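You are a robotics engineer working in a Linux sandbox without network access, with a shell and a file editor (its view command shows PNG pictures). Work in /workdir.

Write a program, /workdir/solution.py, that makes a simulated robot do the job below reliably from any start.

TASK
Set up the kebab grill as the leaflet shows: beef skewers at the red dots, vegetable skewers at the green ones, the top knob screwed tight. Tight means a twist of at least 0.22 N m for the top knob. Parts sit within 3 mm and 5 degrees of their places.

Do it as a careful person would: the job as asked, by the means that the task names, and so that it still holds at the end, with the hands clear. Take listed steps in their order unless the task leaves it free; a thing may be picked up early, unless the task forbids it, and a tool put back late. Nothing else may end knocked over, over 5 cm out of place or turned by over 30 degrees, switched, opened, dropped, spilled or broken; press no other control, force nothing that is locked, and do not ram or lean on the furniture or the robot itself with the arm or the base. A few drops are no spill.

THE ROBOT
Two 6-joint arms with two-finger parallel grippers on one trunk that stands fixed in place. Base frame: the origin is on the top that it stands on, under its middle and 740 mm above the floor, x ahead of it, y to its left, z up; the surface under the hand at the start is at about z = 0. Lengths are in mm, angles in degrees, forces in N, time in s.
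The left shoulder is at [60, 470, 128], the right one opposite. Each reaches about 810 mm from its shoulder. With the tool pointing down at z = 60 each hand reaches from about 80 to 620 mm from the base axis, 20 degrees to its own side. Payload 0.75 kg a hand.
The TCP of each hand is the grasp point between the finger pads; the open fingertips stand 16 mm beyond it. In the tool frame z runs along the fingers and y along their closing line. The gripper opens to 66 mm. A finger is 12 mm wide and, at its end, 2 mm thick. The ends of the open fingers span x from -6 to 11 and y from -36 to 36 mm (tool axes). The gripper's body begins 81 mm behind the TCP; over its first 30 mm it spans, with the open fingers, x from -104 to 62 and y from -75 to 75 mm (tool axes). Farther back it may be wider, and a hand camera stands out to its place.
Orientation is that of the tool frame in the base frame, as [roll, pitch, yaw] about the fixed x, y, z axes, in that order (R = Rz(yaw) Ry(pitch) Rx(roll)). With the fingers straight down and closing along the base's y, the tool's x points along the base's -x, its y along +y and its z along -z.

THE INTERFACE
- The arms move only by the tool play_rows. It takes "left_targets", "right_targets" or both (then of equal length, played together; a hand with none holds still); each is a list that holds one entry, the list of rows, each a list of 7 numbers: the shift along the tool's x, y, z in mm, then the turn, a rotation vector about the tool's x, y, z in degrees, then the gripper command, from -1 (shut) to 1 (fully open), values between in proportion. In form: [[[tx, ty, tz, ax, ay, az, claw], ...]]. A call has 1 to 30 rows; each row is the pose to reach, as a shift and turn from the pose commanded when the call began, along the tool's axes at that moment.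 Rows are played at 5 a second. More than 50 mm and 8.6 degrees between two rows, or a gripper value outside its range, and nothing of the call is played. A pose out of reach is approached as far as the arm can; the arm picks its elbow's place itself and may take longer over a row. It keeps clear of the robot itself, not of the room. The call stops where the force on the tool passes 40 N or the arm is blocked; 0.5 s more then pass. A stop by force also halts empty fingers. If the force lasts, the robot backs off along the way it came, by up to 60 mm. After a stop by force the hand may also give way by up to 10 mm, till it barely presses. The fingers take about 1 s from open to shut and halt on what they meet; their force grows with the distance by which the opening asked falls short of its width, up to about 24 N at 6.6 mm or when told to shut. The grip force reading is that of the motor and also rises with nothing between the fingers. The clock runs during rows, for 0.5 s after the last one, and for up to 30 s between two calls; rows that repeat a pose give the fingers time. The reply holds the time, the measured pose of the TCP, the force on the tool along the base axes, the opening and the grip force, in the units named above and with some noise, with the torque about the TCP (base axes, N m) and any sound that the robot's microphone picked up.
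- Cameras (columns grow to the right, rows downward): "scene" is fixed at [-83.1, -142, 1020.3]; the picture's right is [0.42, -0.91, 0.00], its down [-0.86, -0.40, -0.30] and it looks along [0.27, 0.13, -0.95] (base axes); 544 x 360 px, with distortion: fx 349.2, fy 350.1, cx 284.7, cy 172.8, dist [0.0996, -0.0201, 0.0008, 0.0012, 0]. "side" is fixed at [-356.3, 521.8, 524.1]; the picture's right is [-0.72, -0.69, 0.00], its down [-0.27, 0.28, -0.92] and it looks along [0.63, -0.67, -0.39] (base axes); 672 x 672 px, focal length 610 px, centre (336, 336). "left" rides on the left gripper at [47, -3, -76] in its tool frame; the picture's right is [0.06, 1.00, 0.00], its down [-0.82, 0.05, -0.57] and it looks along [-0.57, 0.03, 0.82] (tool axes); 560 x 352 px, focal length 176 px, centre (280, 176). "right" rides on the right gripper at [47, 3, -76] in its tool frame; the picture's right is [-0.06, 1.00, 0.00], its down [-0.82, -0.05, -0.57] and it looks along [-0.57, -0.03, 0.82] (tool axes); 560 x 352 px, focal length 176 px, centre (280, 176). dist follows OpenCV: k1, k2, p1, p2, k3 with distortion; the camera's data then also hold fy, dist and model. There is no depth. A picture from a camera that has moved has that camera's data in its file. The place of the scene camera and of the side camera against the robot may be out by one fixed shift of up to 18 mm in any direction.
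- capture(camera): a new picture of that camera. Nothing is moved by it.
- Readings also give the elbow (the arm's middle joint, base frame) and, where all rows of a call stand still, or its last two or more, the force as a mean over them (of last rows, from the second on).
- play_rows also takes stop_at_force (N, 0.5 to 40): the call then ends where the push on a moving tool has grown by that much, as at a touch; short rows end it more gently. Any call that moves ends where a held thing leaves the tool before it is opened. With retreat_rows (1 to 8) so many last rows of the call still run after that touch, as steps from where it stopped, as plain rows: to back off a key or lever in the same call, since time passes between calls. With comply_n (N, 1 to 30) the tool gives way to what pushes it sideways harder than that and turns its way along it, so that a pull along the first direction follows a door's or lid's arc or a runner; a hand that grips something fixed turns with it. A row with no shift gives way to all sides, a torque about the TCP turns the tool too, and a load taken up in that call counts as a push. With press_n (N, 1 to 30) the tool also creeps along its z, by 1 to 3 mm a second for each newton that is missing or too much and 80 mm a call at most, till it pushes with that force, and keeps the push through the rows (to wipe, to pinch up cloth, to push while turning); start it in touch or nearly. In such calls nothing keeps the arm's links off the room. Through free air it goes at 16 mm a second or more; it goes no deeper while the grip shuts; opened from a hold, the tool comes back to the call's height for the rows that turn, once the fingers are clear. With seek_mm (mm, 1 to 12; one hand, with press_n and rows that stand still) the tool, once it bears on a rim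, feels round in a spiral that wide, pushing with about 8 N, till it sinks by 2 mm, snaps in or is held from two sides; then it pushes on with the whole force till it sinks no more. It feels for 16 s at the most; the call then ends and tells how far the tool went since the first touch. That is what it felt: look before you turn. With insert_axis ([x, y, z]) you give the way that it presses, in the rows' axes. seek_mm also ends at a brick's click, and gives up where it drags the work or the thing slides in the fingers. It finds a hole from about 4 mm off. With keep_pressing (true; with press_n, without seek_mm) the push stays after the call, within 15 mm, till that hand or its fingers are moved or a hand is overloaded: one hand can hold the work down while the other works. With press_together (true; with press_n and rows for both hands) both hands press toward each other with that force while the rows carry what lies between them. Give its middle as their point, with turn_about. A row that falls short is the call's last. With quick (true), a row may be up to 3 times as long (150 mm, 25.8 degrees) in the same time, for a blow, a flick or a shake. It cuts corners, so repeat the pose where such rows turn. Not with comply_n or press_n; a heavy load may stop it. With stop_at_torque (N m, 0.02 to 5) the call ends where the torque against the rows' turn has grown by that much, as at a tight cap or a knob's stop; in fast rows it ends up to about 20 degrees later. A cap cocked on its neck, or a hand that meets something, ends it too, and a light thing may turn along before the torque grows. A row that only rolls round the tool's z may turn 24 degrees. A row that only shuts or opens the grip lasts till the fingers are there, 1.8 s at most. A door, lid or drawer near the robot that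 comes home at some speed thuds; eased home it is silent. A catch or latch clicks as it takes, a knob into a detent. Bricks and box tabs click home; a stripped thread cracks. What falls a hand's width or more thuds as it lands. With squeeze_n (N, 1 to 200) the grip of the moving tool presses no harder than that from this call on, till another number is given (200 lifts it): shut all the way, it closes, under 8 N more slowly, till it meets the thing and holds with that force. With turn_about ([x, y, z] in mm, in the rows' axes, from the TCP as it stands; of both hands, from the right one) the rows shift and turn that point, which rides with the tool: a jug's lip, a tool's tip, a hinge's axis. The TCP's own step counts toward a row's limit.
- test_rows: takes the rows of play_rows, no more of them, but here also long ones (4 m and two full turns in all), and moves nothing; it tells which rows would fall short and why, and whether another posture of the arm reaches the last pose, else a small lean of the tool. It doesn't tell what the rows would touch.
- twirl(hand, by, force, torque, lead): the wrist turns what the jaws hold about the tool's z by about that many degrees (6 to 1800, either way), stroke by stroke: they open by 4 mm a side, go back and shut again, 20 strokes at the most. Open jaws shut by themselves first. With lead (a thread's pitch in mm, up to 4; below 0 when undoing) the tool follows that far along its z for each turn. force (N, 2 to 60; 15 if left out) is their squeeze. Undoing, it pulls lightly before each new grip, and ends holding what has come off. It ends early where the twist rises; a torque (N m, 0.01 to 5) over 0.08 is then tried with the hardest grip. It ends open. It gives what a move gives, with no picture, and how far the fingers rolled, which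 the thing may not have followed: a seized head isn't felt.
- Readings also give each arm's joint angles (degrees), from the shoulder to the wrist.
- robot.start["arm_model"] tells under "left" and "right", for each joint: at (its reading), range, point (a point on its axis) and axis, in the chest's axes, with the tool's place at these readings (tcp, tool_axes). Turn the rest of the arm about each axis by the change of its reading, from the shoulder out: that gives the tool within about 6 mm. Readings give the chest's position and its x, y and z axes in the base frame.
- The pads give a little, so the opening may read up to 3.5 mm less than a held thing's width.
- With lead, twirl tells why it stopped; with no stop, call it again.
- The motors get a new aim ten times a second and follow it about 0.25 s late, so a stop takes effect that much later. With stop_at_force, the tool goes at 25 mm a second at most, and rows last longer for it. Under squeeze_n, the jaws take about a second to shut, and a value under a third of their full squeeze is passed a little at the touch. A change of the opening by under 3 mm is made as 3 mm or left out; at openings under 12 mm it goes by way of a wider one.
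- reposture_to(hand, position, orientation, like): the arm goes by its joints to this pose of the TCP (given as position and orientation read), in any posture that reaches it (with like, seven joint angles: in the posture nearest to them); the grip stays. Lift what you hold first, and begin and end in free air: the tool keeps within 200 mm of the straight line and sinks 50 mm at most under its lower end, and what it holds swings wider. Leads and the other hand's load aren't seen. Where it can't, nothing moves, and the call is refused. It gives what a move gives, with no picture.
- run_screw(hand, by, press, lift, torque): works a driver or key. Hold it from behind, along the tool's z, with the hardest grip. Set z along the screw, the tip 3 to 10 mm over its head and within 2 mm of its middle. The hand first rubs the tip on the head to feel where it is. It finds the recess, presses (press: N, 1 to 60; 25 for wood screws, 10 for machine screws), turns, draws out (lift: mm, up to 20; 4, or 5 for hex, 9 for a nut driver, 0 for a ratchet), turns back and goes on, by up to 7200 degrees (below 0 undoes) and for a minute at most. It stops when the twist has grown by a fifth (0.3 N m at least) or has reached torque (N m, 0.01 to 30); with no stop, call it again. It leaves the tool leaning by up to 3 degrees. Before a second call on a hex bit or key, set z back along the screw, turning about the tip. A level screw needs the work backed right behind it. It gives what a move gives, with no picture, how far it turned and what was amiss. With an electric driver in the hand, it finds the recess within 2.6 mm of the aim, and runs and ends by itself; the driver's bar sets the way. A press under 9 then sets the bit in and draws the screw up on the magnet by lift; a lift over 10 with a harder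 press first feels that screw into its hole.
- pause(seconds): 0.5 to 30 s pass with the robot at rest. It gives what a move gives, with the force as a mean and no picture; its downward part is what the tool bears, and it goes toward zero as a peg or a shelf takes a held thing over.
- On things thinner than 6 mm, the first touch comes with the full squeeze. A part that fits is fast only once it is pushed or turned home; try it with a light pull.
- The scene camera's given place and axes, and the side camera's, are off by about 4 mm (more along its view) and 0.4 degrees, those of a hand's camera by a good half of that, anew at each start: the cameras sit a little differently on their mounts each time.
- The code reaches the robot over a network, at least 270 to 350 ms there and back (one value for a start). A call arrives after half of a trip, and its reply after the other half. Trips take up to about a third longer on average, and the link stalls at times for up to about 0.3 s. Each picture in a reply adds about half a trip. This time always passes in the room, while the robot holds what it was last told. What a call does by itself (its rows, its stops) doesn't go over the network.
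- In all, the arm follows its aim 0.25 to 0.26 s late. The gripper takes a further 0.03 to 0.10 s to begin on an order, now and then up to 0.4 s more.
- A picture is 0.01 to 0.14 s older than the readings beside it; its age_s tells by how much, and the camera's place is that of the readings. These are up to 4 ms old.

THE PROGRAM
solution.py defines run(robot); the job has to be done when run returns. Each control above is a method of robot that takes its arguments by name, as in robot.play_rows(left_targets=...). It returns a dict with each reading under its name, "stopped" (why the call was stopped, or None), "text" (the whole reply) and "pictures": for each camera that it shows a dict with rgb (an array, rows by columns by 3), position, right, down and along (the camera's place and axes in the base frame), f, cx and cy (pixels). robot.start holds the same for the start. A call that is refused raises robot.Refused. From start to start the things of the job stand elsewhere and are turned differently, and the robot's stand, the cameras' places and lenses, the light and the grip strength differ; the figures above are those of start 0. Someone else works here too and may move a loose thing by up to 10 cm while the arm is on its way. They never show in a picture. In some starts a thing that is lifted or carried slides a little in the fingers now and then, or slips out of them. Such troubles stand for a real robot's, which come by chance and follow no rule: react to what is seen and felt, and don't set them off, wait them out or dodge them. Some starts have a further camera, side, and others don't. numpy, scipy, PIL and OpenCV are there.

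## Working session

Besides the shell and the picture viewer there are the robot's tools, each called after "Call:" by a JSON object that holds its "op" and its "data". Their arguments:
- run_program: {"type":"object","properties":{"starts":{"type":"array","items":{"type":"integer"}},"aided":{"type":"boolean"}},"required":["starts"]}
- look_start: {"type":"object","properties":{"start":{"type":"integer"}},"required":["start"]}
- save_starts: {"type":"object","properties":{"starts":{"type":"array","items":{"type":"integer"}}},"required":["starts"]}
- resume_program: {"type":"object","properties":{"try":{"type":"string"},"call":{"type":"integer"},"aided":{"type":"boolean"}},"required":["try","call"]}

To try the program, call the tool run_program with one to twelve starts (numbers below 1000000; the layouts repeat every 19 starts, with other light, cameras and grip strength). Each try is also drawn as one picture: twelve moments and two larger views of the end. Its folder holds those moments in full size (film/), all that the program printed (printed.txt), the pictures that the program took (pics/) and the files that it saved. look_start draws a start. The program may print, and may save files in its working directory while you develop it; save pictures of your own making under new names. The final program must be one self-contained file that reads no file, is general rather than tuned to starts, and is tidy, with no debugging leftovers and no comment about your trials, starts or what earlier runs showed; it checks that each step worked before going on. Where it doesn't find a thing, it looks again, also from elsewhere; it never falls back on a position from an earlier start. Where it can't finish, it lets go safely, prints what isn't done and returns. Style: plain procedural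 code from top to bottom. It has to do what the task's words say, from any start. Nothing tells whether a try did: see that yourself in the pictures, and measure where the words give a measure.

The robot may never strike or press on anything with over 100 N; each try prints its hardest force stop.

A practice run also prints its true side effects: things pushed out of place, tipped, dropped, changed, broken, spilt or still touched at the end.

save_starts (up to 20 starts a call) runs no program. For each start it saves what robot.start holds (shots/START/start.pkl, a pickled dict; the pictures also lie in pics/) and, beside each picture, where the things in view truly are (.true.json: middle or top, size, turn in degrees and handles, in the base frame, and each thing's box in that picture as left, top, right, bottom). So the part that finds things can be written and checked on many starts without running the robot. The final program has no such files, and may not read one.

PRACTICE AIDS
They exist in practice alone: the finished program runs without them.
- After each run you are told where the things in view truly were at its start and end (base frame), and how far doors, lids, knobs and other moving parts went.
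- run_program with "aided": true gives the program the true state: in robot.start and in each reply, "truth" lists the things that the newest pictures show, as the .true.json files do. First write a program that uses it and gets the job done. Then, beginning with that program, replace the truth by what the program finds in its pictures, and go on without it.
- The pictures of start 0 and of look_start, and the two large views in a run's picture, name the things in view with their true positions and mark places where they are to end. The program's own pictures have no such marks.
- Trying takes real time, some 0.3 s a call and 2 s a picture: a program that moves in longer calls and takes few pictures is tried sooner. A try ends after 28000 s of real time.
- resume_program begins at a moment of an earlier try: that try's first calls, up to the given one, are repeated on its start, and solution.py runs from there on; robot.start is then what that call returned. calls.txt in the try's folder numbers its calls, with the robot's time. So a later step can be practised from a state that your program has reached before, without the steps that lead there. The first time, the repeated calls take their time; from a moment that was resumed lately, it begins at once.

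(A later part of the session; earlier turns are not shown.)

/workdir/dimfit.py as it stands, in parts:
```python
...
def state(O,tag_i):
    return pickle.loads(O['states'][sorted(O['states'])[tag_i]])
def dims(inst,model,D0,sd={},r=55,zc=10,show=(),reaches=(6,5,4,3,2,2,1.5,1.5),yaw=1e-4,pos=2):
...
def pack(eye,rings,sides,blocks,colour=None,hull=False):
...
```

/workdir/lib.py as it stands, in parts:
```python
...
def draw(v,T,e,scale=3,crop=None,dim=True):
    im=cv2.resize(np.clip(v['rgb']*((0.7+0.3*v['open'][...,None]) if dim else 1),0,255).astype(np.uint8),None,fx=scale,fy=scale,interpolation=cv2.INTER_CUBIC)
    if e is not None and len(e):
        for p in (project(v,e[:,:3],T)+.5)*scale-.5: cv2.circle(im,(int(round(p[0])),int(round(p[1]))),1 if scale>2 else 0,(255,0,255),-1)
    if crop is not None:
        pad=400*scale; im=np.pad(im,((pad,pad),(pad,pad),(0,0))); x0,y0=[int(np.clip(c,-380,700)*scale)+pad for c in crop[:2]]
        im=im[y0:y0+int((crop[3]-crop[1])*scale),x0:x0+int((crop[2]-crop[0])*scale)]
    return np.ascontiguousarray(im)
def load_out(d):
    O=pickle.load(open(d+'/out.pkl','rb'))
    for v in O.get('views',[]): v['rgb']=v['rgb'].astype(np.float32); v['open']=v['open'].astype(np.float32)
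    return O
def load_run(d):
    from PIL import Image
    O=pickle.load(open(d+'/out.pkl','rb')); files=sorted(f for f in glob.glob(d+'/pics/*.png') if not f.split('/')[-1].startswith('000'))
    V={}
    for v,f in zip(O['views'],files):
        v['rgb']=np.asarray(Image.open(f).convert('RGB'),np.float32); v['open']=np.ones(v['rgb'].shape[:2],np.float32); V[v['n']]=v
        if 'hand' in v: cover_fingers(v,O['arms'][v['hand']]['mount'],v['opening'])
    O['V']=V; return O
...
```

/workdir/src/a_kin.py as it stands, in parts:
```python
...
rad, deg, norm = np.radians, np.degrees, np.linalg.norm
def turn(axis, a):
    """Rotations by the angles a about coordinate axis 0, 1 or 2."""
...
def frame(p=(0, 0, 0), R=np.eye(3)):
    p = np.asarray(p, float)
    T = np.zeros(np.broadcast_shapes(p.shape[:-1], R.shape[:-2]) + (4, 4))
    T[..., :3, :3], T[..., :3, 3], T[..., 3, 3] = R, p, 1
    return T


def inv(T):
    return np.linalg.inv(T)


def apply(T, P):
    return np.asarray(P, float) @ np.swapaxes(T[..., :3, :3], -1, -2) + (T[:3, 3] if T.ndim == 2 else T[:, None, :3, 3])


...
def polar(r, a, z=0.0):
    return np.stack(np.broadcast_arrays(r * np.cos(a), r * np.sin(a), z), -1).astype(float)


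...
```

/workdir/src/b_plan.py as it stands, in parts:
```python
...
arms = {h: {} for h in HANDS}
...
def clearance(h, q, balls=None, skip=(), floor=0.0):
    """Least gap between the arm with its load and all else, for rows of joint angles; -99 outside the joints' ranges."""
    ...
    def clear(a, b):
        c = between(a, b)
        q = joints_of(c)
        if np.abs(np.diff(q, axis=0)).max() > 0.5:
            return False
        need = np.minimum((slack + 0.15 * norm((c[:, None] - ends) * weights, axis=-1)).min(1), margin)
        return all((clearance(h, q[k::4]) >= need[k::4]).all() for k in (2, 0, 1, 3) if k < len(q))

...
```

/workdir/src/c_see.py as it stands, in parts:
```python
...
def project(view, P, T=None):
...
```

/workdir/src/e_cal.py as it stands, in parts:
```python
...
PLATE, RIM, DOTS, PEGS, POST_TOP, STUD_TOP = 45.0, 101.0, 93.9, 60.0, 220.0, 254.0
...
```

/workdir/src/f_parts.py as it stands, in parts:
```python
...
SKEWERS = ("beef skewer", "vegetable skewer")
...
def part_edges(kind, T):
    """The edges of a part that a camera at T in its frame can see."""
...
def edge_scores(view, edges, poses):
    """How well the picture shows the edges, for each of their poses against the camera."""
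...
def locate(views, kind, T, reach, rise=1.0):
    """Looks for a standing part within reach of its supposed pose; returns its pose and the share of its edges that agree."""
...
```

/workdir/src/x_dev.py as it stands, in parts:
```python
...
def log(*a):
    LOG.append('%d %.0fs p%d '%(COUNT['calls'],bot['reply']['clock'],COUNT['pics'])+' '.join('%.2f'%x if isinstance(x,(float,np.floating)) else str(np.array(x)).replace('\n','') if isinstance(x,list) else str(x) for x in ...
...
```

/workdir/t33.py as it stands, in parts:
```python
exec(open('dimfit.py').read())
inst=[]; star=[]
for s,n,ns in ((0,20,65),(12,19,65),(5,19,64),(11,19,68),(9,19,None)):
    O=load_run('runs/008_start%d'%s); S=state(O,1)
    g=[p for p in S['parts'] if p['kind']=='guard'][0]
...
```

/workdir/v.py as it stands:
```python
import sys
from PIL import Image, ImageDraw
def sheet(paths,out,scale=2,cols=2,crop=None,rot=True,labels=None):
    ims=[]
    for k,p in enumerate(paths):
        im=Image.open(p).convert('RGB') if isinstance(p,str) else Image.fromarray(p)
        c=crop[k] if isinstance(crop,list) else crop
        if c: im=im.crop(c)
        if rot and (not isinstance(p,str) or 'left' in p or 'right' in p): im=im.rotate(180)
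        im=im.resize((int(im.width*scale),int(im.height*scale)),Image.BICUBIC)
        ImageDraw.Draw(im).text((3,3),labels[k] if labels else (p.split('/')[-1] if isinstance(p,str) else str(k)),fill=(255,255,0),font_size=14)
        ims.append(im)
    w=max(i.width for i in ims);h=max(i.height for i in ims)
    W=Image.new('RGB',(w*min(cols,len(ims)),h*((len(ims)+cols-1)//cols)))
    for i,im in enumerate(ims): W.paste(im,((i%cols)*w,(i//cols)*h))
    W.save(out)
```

View /workdir/view/a.png

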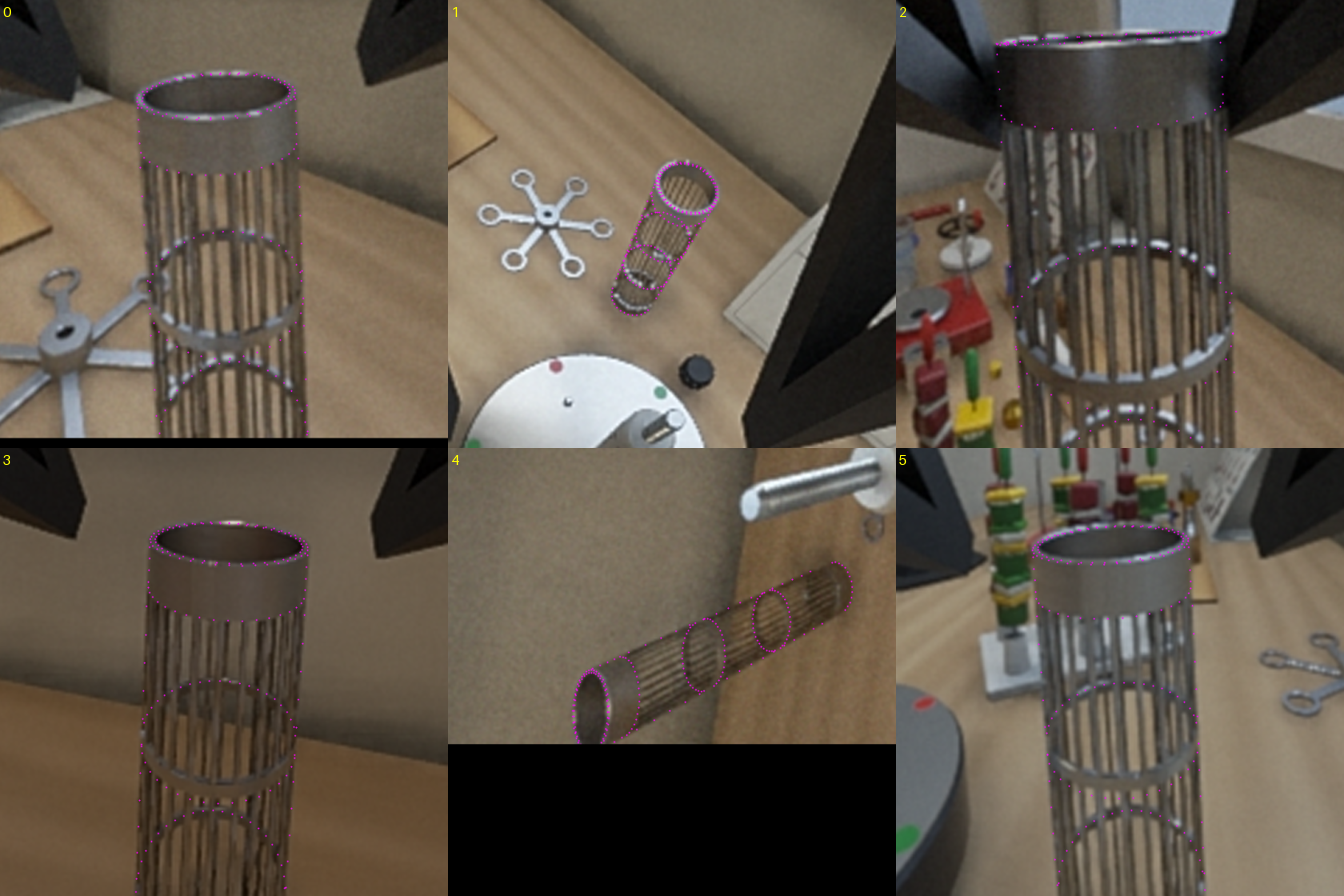

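View /workdir/view/b.png

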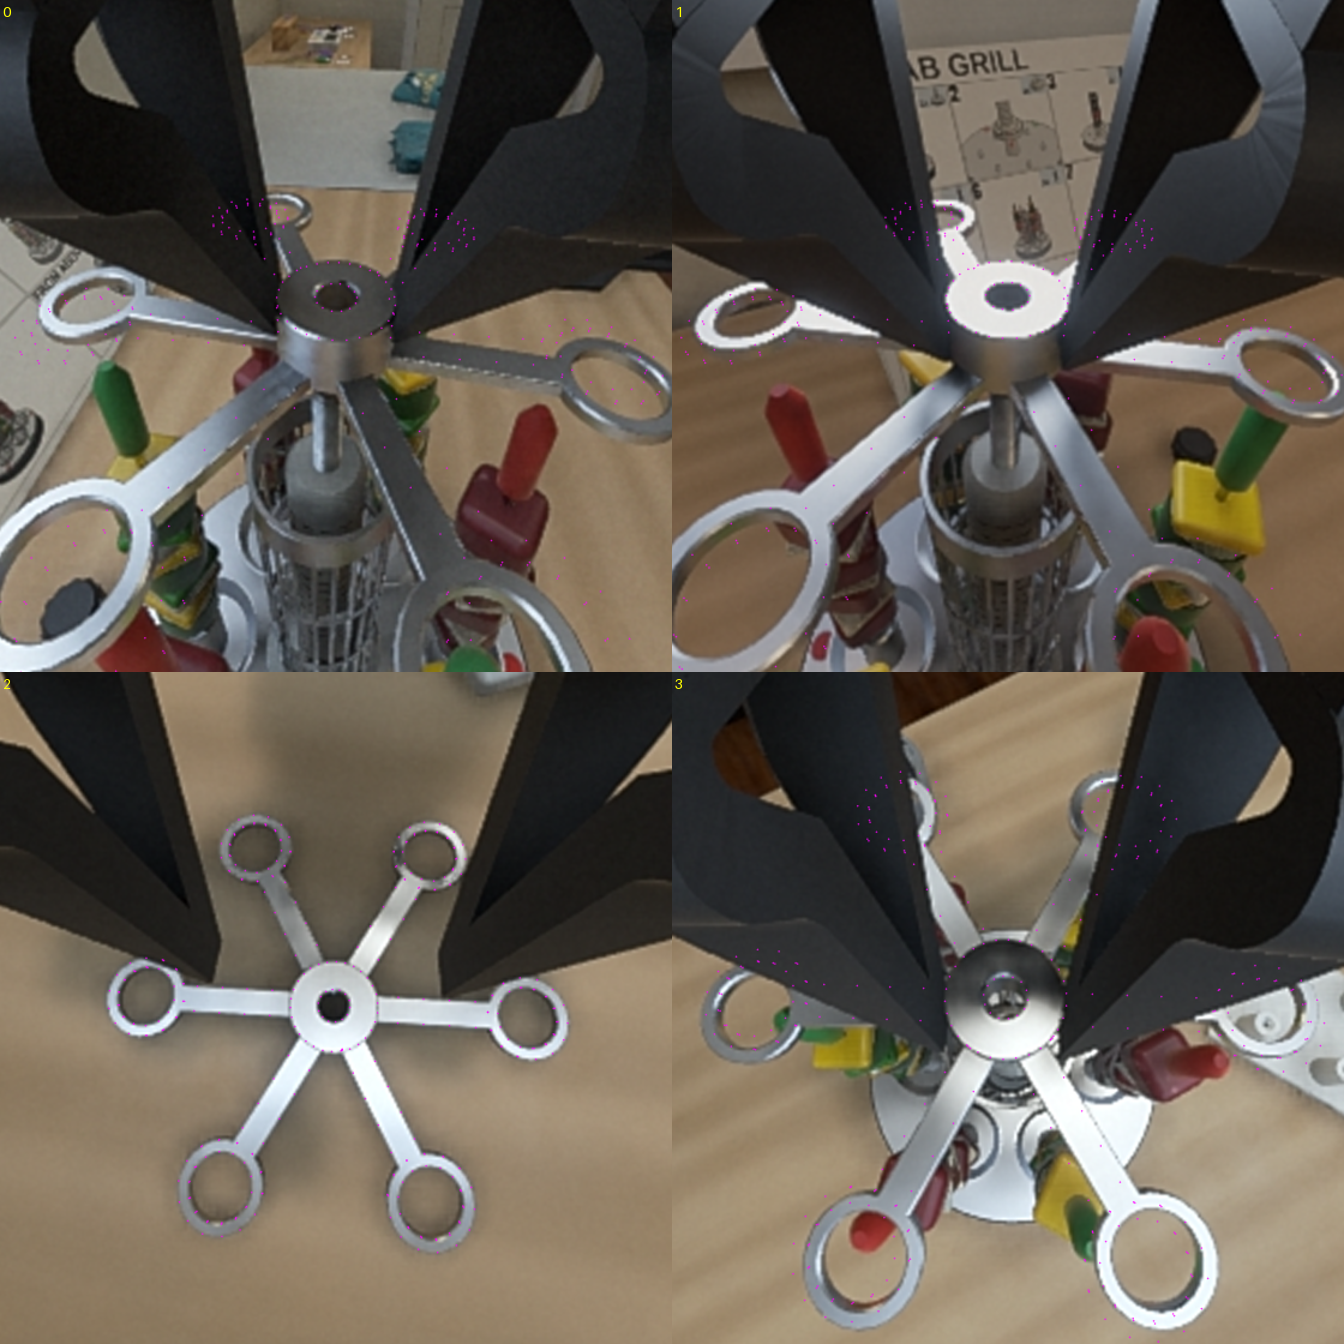

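```bash
cd /workdir && cat > t34.py <<'E'
exec(open('dimfit.py').read())
for s in (0,12,5,11):
    O=load_run('runs/008_start%d'%s); S=state(O,-1); B=S['grill']['T']
    nstar=min(n for n,v in O['V'].items() if v.get('kind')=='star')
    for p in S['parts']:
        if p['kind'] in SKEWERS:
            out=[]
            for n in (nstar-2,nstar):
                v=O['V'][n]; T=B@frame(polar(PEGS,p['place']*np.pi/3,60),turn(2,p['place']*np.pi/3))
                a,b=(x.ravel() for x in np.meshgrid(*[rad(np.arange(-4,4.1,.25))]*2))
                poses=T@frame([0,0,13])@frame(R=turn(0,a)@turn(1,b))@frame([0,0,-13])
                sc=edge_scores(v,part_edges(p['kind'],inv(T)@v['T']),inv(v['T'])@poses); P=poses[np.argmax(sc)]
                out.append('%s %.2f'%(apply(inv(T)@P,[0,0,190])[:2].round(1),sc.max()))
            print(s,p['name'][:4],p['place'],out)
O=load_run('runs/008_start9'); S=state(O,-1)
for d,k in ((arms,'arms'),(posts,'posts'),(slabs,'slabs'),(grill,'grill')): d.clear(); d.update(O[k] if k in O else S[k])
h='left'; print(deg(arms[h]['q']),deg(arms['right']['q']),clearance(h,arms[h]['q']), arms[h]['T'][:3,3])
E
python t34.py; tail -30 runs/008_start9/log.txt | head -12 | cut -c1-140
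```

```text
0 beef 3 ['[-8.5  1.5] 0.59', '[-8.5  0. ] 0.67']
0 beef 1 ['[ 0.8 -7.7] 0.59', '[ 0.  -1.5] 0.39']
0 beef 5 ['[-12.3  12.3] 0.00', '[-0.8 -7.7] 0.00']
0 vege 4 ['[3.9 6.9] 0.14', '[-2.3 12.3] 0.00']
0 vege 2 ['[-5.4 -3.9] 0.52', '[-3.1 -2.3] 0.60']
0 vege 0 ['[ 6.2 -8.5] 0.36', '[ 1.5 -4.6] 0.61']
12 beef 1 ['[-4.6  0.8] 0.54', '[-3.9  2.3] 0.73']
12 beef 3 ['[-6.2  5.4] 0.59', '[-5.4  1.5] 0.44']
12 beef 5 ['[-12.3  12.3] 0.00', '[-12.3  10.8] 0.00']
12 vege 0 ['[ 5.4 -0.8] 0.10', '[-10.    8.5] 0.06']
12 vege 4 ['[8.5 6.2] 0.72', '[5.4 2.3] 0.64']
12 vege 2 ['[4.6 2.3] 0.82', '[6.2 1.5] 0.65']
5 beef 3 ['[ 2.3 -0.8] 0.00', '[-1.5 -6.9] 0.06']
5 beef 1 ['[-12.3  12.3] 0.00', '[ 0.  -5.4] 0.29']
5 beef 5 ['[ 7.7 -2.3] 0.25', '[-9.3  8.5] 0.21']
5 vege 4 ['[-12.3  12.3] 0.00', '[0.8 1.5] 0.29']
5 vege 2 ['[-3.9  1.5] 0.68', '[-10.  10.] 0.04']
5 vege 0 ['[-12.3  12.3] 0.00', '[-2.3 -6.2] 0.36']
11 beef 5 ['[-12.3  12.3] 0.00', '[-4.6 12.3] 0.00']
11 beef 3 ['[-0.   3.9] 0.73', '[0.8 0. ] 0.42']
11 beef 1 ['[4.6 4.6] 0.41', '[2.3 5.4] 0.30']
11 vege 2 ['[-6.2 -3.1] 0.45', '[-6.2 -1.5] 0.18']
11 vege 0 ['[-0.8 -3.1] 0.34', '[3.1 6.2] 0.11']
11 vege 4 ['[-6.2  3.1] 0.39', '[-5.4  2.3] 0.73']
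[-73.99  53.06  39.11  20.47  60.59 140.19] [ -9.41 -45.   105.16  -0.17  94.99   0.27] [44.17] [ 302.44 -154.51   82.74]
123 370s p23   at [ 1.1  2.  -5.7] miss [-2.3 -0.2 -0.7] [-1.2  1.9 -1.9]
126 374s p24 PLACED cup 1 0.33 [ 0.6  1.9 -3.2]
126 374s p24 base 0.82 42 [ 1.3  0.5 -0.3  0.2]
126 374s p24 CHECKPOINT cup 1
126 374s p24 MOUNT cup 4 0 left 18.22 33.00 over [-74.1  55.5  43.4  21.9  54.9 137.4]
131 396s p25 locate cup 4 0.84 [0.  1.6 1.8]
135 402s p25 shut [ 0.8  0.1 -1.6] 17.10 25.70
136 405s p25 bring 25.35 [-44.4  43.4  51.9 -31.7  97.1 -70. ]
136 405s p25 bring 23.73 [-43.8  38.5  60.8 -33.2  88.7 -75.7]
136 405s p25 bring 21.17 [-43.6  34.   68.7 -34.5  80.6 -81.8]
136 405s p25 bring -3.20 [-43.7  29.9  75.7 -35.5  72.6 -88.3]
136 405s p25 TROUBLE there is no way to the place of the cup
```

```bash
cd /workdir && cat > t35.py <<'E'
import re,sys
for s in (0,12,5,11,9):
    L=open('runs/008_start%d/log.txt'%s).read().split('MOUNT ')[1:]
    for b in L:
        if not b.startswith(sys.argv[1]): continue
        ls=b.split('\n'); g=lambda k:[re.sub(r'\s+',' ',l.split(k,1)[1]) for l in ls if k in l]
        ats=[a.split('miss')[0].strip(' []').split() for a in g('  at ')]
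        print(s,ls[0].split('[')[0][-22:],[l.split()[2] for l in ls if ' hold ' in l],'H',[x.split(' ',1+('skew' in b[:20]))[-1] for x in g(' hold ')],'W',[x.split(' ',1+('skew' in b[:20]))[-1][:22] for x in g(' wide ')],'z',' '.join(a[2] for a in ats))
E
python t35.py cup | sed "s/'//g"
```

```text
0 left 16.56 25.00 over  [p24] H [0.52 [ 1.4 -0.1 -0. ] [-0.1 0.8 -0. ]] W [0.75 [ 2.4 -0.4 -4.3] ] z 16.5 16.3 8.5 0.1 -1.
0 ight 20.04 33.00 over  [p27] H [0.76 [ 0.3 -0.2 -0.1] [-0. -0.4 -0. ]] W [0.45 [ 0.5 -0. -1.7] [] z 18.4 16.4 6.2 0.2 5.2
0 ight 19.79 33.00 over  [p30] H [0.87 [-0. -0.1 -0. ] [ 0.2 0.2 -0. ]] W [0.52 [ 0. 0.1 -6.3] [ ] z 20.8 16.3 4.3 1.2 1.3
0 ight 16.56 25.00 over  [p33] H [0.77 [-0.1 -0.1 -0.1] [ 0.1 0.1 -0. ]] W [0.55 [ 0.8 -0. -7. ] [] z 18.4 18.4 6.1 1. 1.
0 ight 16.56 25.00 over  [p36] H [0.43 [-0.1 -0.3 -0. ] [-0.1 -1.2 0. ]] W [0.79 [-0.4 -0. -3.7] [] z 19.2 16.2 4.1 -2.8 -2.9 -2.
0 ight 16.56 25.00 over  [p39] H [0.73 [-0.4 -0.2 -0. ] [ 0.1 -0. -0. ]] W [0.64 [ 0.4 -0.2 -8.4] ] z 18.6 17.1 5.9 0.2 1.9
12 left 23.63 33.00 over  [p24] H [0.43 [-0.4 0.1 0. ] [-0. 0.4 0. ]] W [0.60 [ 4.4 0.1 -3.5] [] z 16.6 16.6 6.6 -2.6 -2.8 0.3
12 ight 20.42 33.00 over  [p27] H [0.28 [-0.6 -0. -0. ] [-0. -0. 0.]] W [0.44 [ 3.6 -0.1 -2.7] ] z 18.1 18.1 13.1 13.3 13.3 9.4 7.1 1.1 1.4
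12 ight 20.42 33.00 over  [p30] H [0.35 [ 0.1 0.2 -0. ] [ 0.1 -0.4 0. ]] W [0.37 [ 1.6 -0. -4. ] [] z 15.8 15.8 5.2 1.6 6.3
12 ight 16.56 25.00 over  [p33] H [0.76 [ 0.7 -0. -0.1] [-0.2 0.1 -0. ]] W [0.56 [ 1.3 -0.1 -5.5] ] z 18. 16.6 6.9 1.1 1.6
12 ight 16.56 25.00 over  [p36] H [0.75 [ 0.4 0.1 -0. ] [ 0.1 -0.4 -0. ]] W [0.49 [ 0.6 -0.1 -10.3]] z 17.6 16.4 6.1 1.8 3.
12 ight 21.05 33.00 over  [p39] H [0.38 [-0.1 -0. -0. ] [ 0. -0. -0.]] W [0.68 [ 3.5 -0.2 2.9] [] z 18.1 18.1 6.6 2.3 7.3
5 left 19.40 33.00 over  [p23] H [0.61 [ 0.8 0. -0. ] [-0.1 0.7 -0. ]] W [0.78 [1.1 0.1 1. ] [ 0] z 18.5 18.5 7.3 -1.6 -1.4
5 ight 19.21 33.00 over  [p26] H [0.85 [ 0.6 -0. 0.1] [ 0. 1.2 -0. ]] W [0.65 [ 0.9 -0. -2.7] [] z 16.6 18. 5.1 -1.9 -0.9
5 ight 16.56 25.00 over  [p29] H [0.68 [ 1.1 -0. -0.1] [-0. -0.5 0. ]] W [0.54 [ 2.3 0. -8.5] [0] z 19. 16.6 6. 1.6 2.4
5 ight 16.56 25.00 over  [p32] H [0.72 [-0. 0. -0.] [-0. -0.3 0. ]] W [0.71 [ 1. 0. -6.] [ 0.] z 17.3 16.9 6.7 1.2 1.5
5 ight 25.59 33.00 over  [p35] H [0.29 [-0.5 0.1 -0. ] [ 0. -0.4 0. ]] W [0.61 [ 3.4 0.1 -2.7] [] z 17.3 17.3 6.4 -0.5 0.1
5 ight 16.56 25.00 over  [p38] H [0.44 [ 1.5 -0.1 0.1] [-0.1 -0.4 -0. ]] W [0.58 [ 2.9 0.1 -0.1] [] z 18.8 17.3 7.5 -2.7 -2.8 -1.3
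11 left 16.56 25.00 over  [p23] H [0.40 [ 0.1 -0. -0. ] [-0. 0.9 -0. ]] W [0.75 [ 1.7 -0. -4.9] [] z 17.7 17.7 5.7 -2.8 -2.9 -2.6
11 left 16.56 25.00 over  [p26] H [0.82 [-0.4 0.2 0.1] [-0. -0.2 -0. ]] W [0.63 [ 0.6 0.1 -6.3] [] z 18.1 18.1 6.2 0.8 2.
11 ight 20.42 33.00 over  [p29] H [0.65 [ 1.1 -0.1 0.1] [-0. 0.5 -0. ]] W [0.55 [-0.1 -0.1 -3. ] ] z 16.5 16.5 5.8 -2.3 -2.6 -1.3
11 ight 16.56 25.00 over  [p32] H [0.81 [-0.1 0. -0. ] [-0. 0. -0.]] W [0.56 [ 0.3 -0.1 -12. ]] z 18.6 15.6 5.6 0.8 3.4
11 ight 16.56 25.00 over  [p35] H [0.67 [-0.2 -0.2 -0.1] [-0.2 -0.1 -0. ]] W [0.75 [ 0.5 -0. -3.9] [] z 17.7 16.6 5.7 2.1 4.
11 ight 20.41 33.00 over  [] H [] W [] z 
11 ight 24.21 33.00 over  [p42] H [0.76 [ 1.2 -0.1 0.1] [ 0. 1.3 -0. ]] W [0.62 [ 1.6 -0.1 -3.1] ] z 17.7 17.7 5.6 -2.9 -3.1 -0.7
9  left 5.75 25.00 over  [p23] H [0.11 [ 0.4 -0. 0. ] [ 0. 0. -0.]] W [0.54 [ 3.3 0.1 -7.7] [] z 17.1 15.9 5.5 -4.4 -5.8 -5.7
9 left 18.22 33.00 over  [] H [] W [] z 
```

```bash
cd /workdir && grep -n -A8 "20.41" runs/008_start11/log.txt | cut -c1-150; cat > t36.py <<'E'
from lib import *
ims=[]
for s,n in ((0,24),(0,36),(12,27),(12,30),(12,39),(5,35),(11,23),(9,23)):
    O=load_run('runs/008_start%d'%s); v=O['V'][n]; C=v['G1']@inv(v['holder'])@v['T']; c=project(v,[0,0,25],C)
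    ims.append(draw(v,C,part_edges('cup',C),3,(c[0]-60,c[1]-60,c[0]+60,c[1]+60),False)); print(v['opening'])
sheet(ims,'view/a.png',1,4)
E
python t36.py
```

```text
129:207 565s p36 MOUNT cup 6 5 right 20.41 33.00 over [ 60.9   6.3 130.2   0.5  76.5   0.6]
130-211 576s p37 locate cup 6 0.00 [0. 0. 0.]
131-223 622s p40 AGAIN cup 6 [[ 80.6 -50.   -0.1]]
132-223 622s p40 CHECKPOINT cup 6
133-223 622s p40 MOUNT cup 6 5 right 24.21 33.00 over [ 32.5   8.9 126.4   1.4  77.7   1.8]
134-226 630s p41 locate cup 6 0.60 [ 1.4 -0.4 -1.7]
135-229 635s p41 shut [-0.   0.1 -0.8] 16.80 33.30
136-230 638s p41 bring 21.77 [47.1 36.6 64.6 32.7 86.7 74.6]
137-232 642s p42 hold cup 0.76 [ 1.2 -0.1  0.1] [ 0.   1.3 -0. ]
18.5
19.2
17.0
17.0
16.8
16.9
16.8
17.0
```

View /workdir/view/a.png

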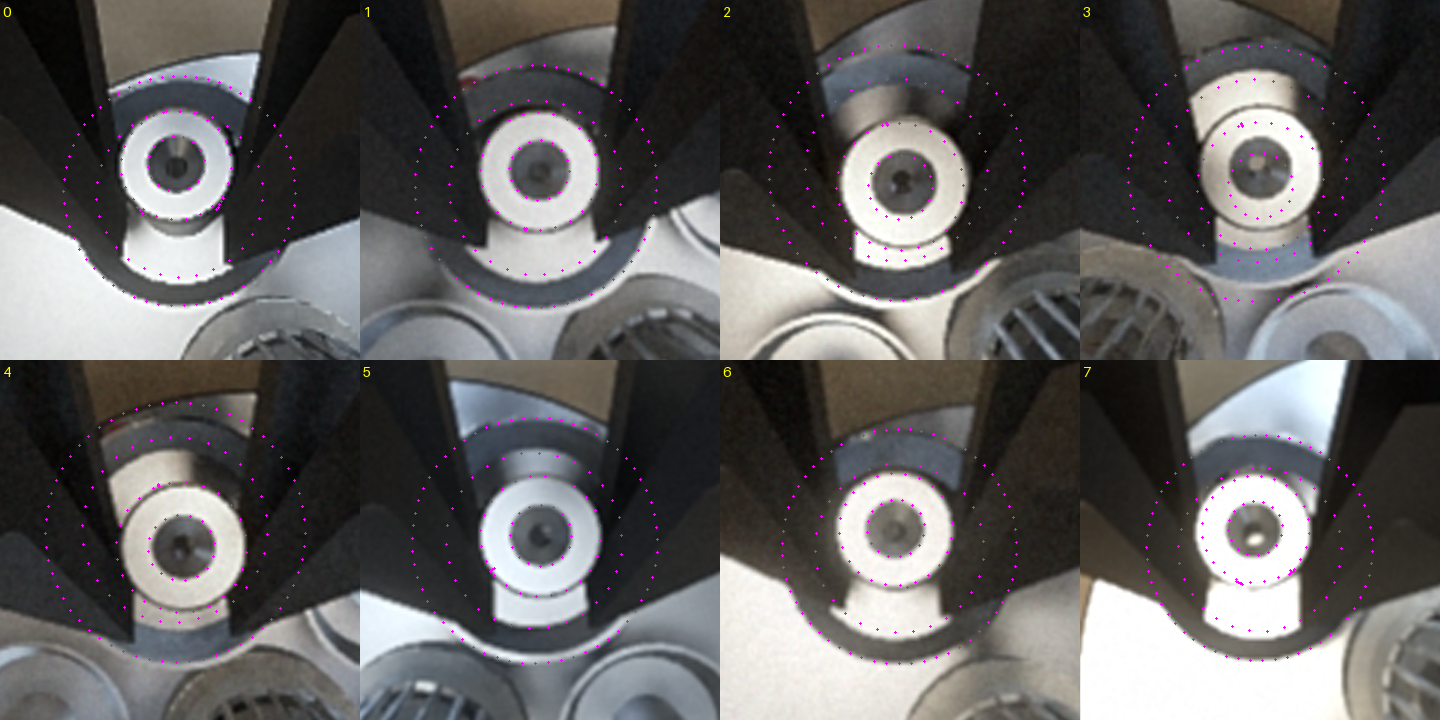

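```bash
cd /workdir && cat > t37.py <<'E'
exec(open('dimfit.py').read())
inst=[]
for s,ns in ((0,(27,30,33,39,36)),(12,(33,36)),(5,(23,26,32)),(11,(26,32,42))):
    O=load_run('runs/008_start%d'%s)
    for n in ns:
        v=O['V'][n]; inst.append((v['holder']@inv(v['G1']),[v],.01))
    S=state(O,2); 
    for k in range(3,8):
        S0=state(O,k-1); S1=state(O,k)
for s in (0,12,13):
    O=load_out('runs/006_start%d'%s); vs=[v for v in O['views'] if v.get('name')=='drip cup']
    T,_=locate(vs,'cup',frame([*vs[0]['p'][:2],O['grill']['T'][2,3]+1]),8); inst.append((T,vs,.002))
ims=dims(inst,lambda d,eye:pack(eye,[(d['ro'],d['zr'],44,0),(d['ri'],d['zr'],44,0),(d['rs'],42,24,0),(d['rc'],42,16,0),(d['rb'],d['zb'],40,-1),(d['rh'],d['zh'],8,0)],[(d['rs2'],15,38,6)],[[0,0,8.5,0,36]]),dict(ro=26,ri=24.5,zr=13,rs=9.3,rc=4.7,rb=20.3,zb=2.9,rs2=9.9,rh=1.8,zh=38),zc=25,r=52,show=(0,1,5,8,13,14),reaches=(3,2,2,1.5,1.5,1,1),sd=dict(ro=.2))
sheet(ims,'view/a.png',0.85,3)
E
python t37.py
```

```text
{'ro': 26.2, 'ri': 24.6, 'zr': 13.5, 'rs': 9.2, 'rc': 4.8, 'rb': 20.4, 'zb': 2.6, 'rs2': 10.0, 'rh': 1.9, 'zh': 38.5} [0.89 0.92 0.83 0.88 0.64 0.92 0.83 0.73 0.79 0.9  0.84 0.85 0.78 0.92 0.82 0.88 0.93 0.88 0.71]
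[[0.1, -0.0, -1.5, 0.0, -0.1, 0.0], [-0.1, 0.0, -1.6, -0.0, -0.1, 0.0], [0.0, 0.1, -1.8, -0.1, 0.3, -0.0], [0.2, -0.0, -1.3, 0.2, 0.4, -0.0], [0.0, 0.0, -1.2, -0.1, -0.0, 0.0], [0.0, 0.1, -0.9, -0.0, 0.3, -0.0], [-0.1, -0.2, -1.8, 0.4, 0.2, -0.0], [0.1, 0.0, -1.1, -0.2, -0.2, 0.0], [0.1, 0.1, 0.8, 0.0, -0.2, 0.0], [-0.0, 0.2, -1.5, -0.4, 0.0, 0.0], [0.2, 0.1, -0.6, -0.2, 0.0, 0.0], [0.2, 0.1, -1.0, 0.1, 0.3, 0.0], [0.2, -0.0, 0.7, -0.0, -0.2, 0.0], [-0.2, -0.0, -0.1, 0.1, 0.0, 0.0], [-0.1, 0.2, -0.2, 0.0, 0.0, -0.0], [0.0, -0.0, -0.2, -0.0, 0.1, 0.0]]
```

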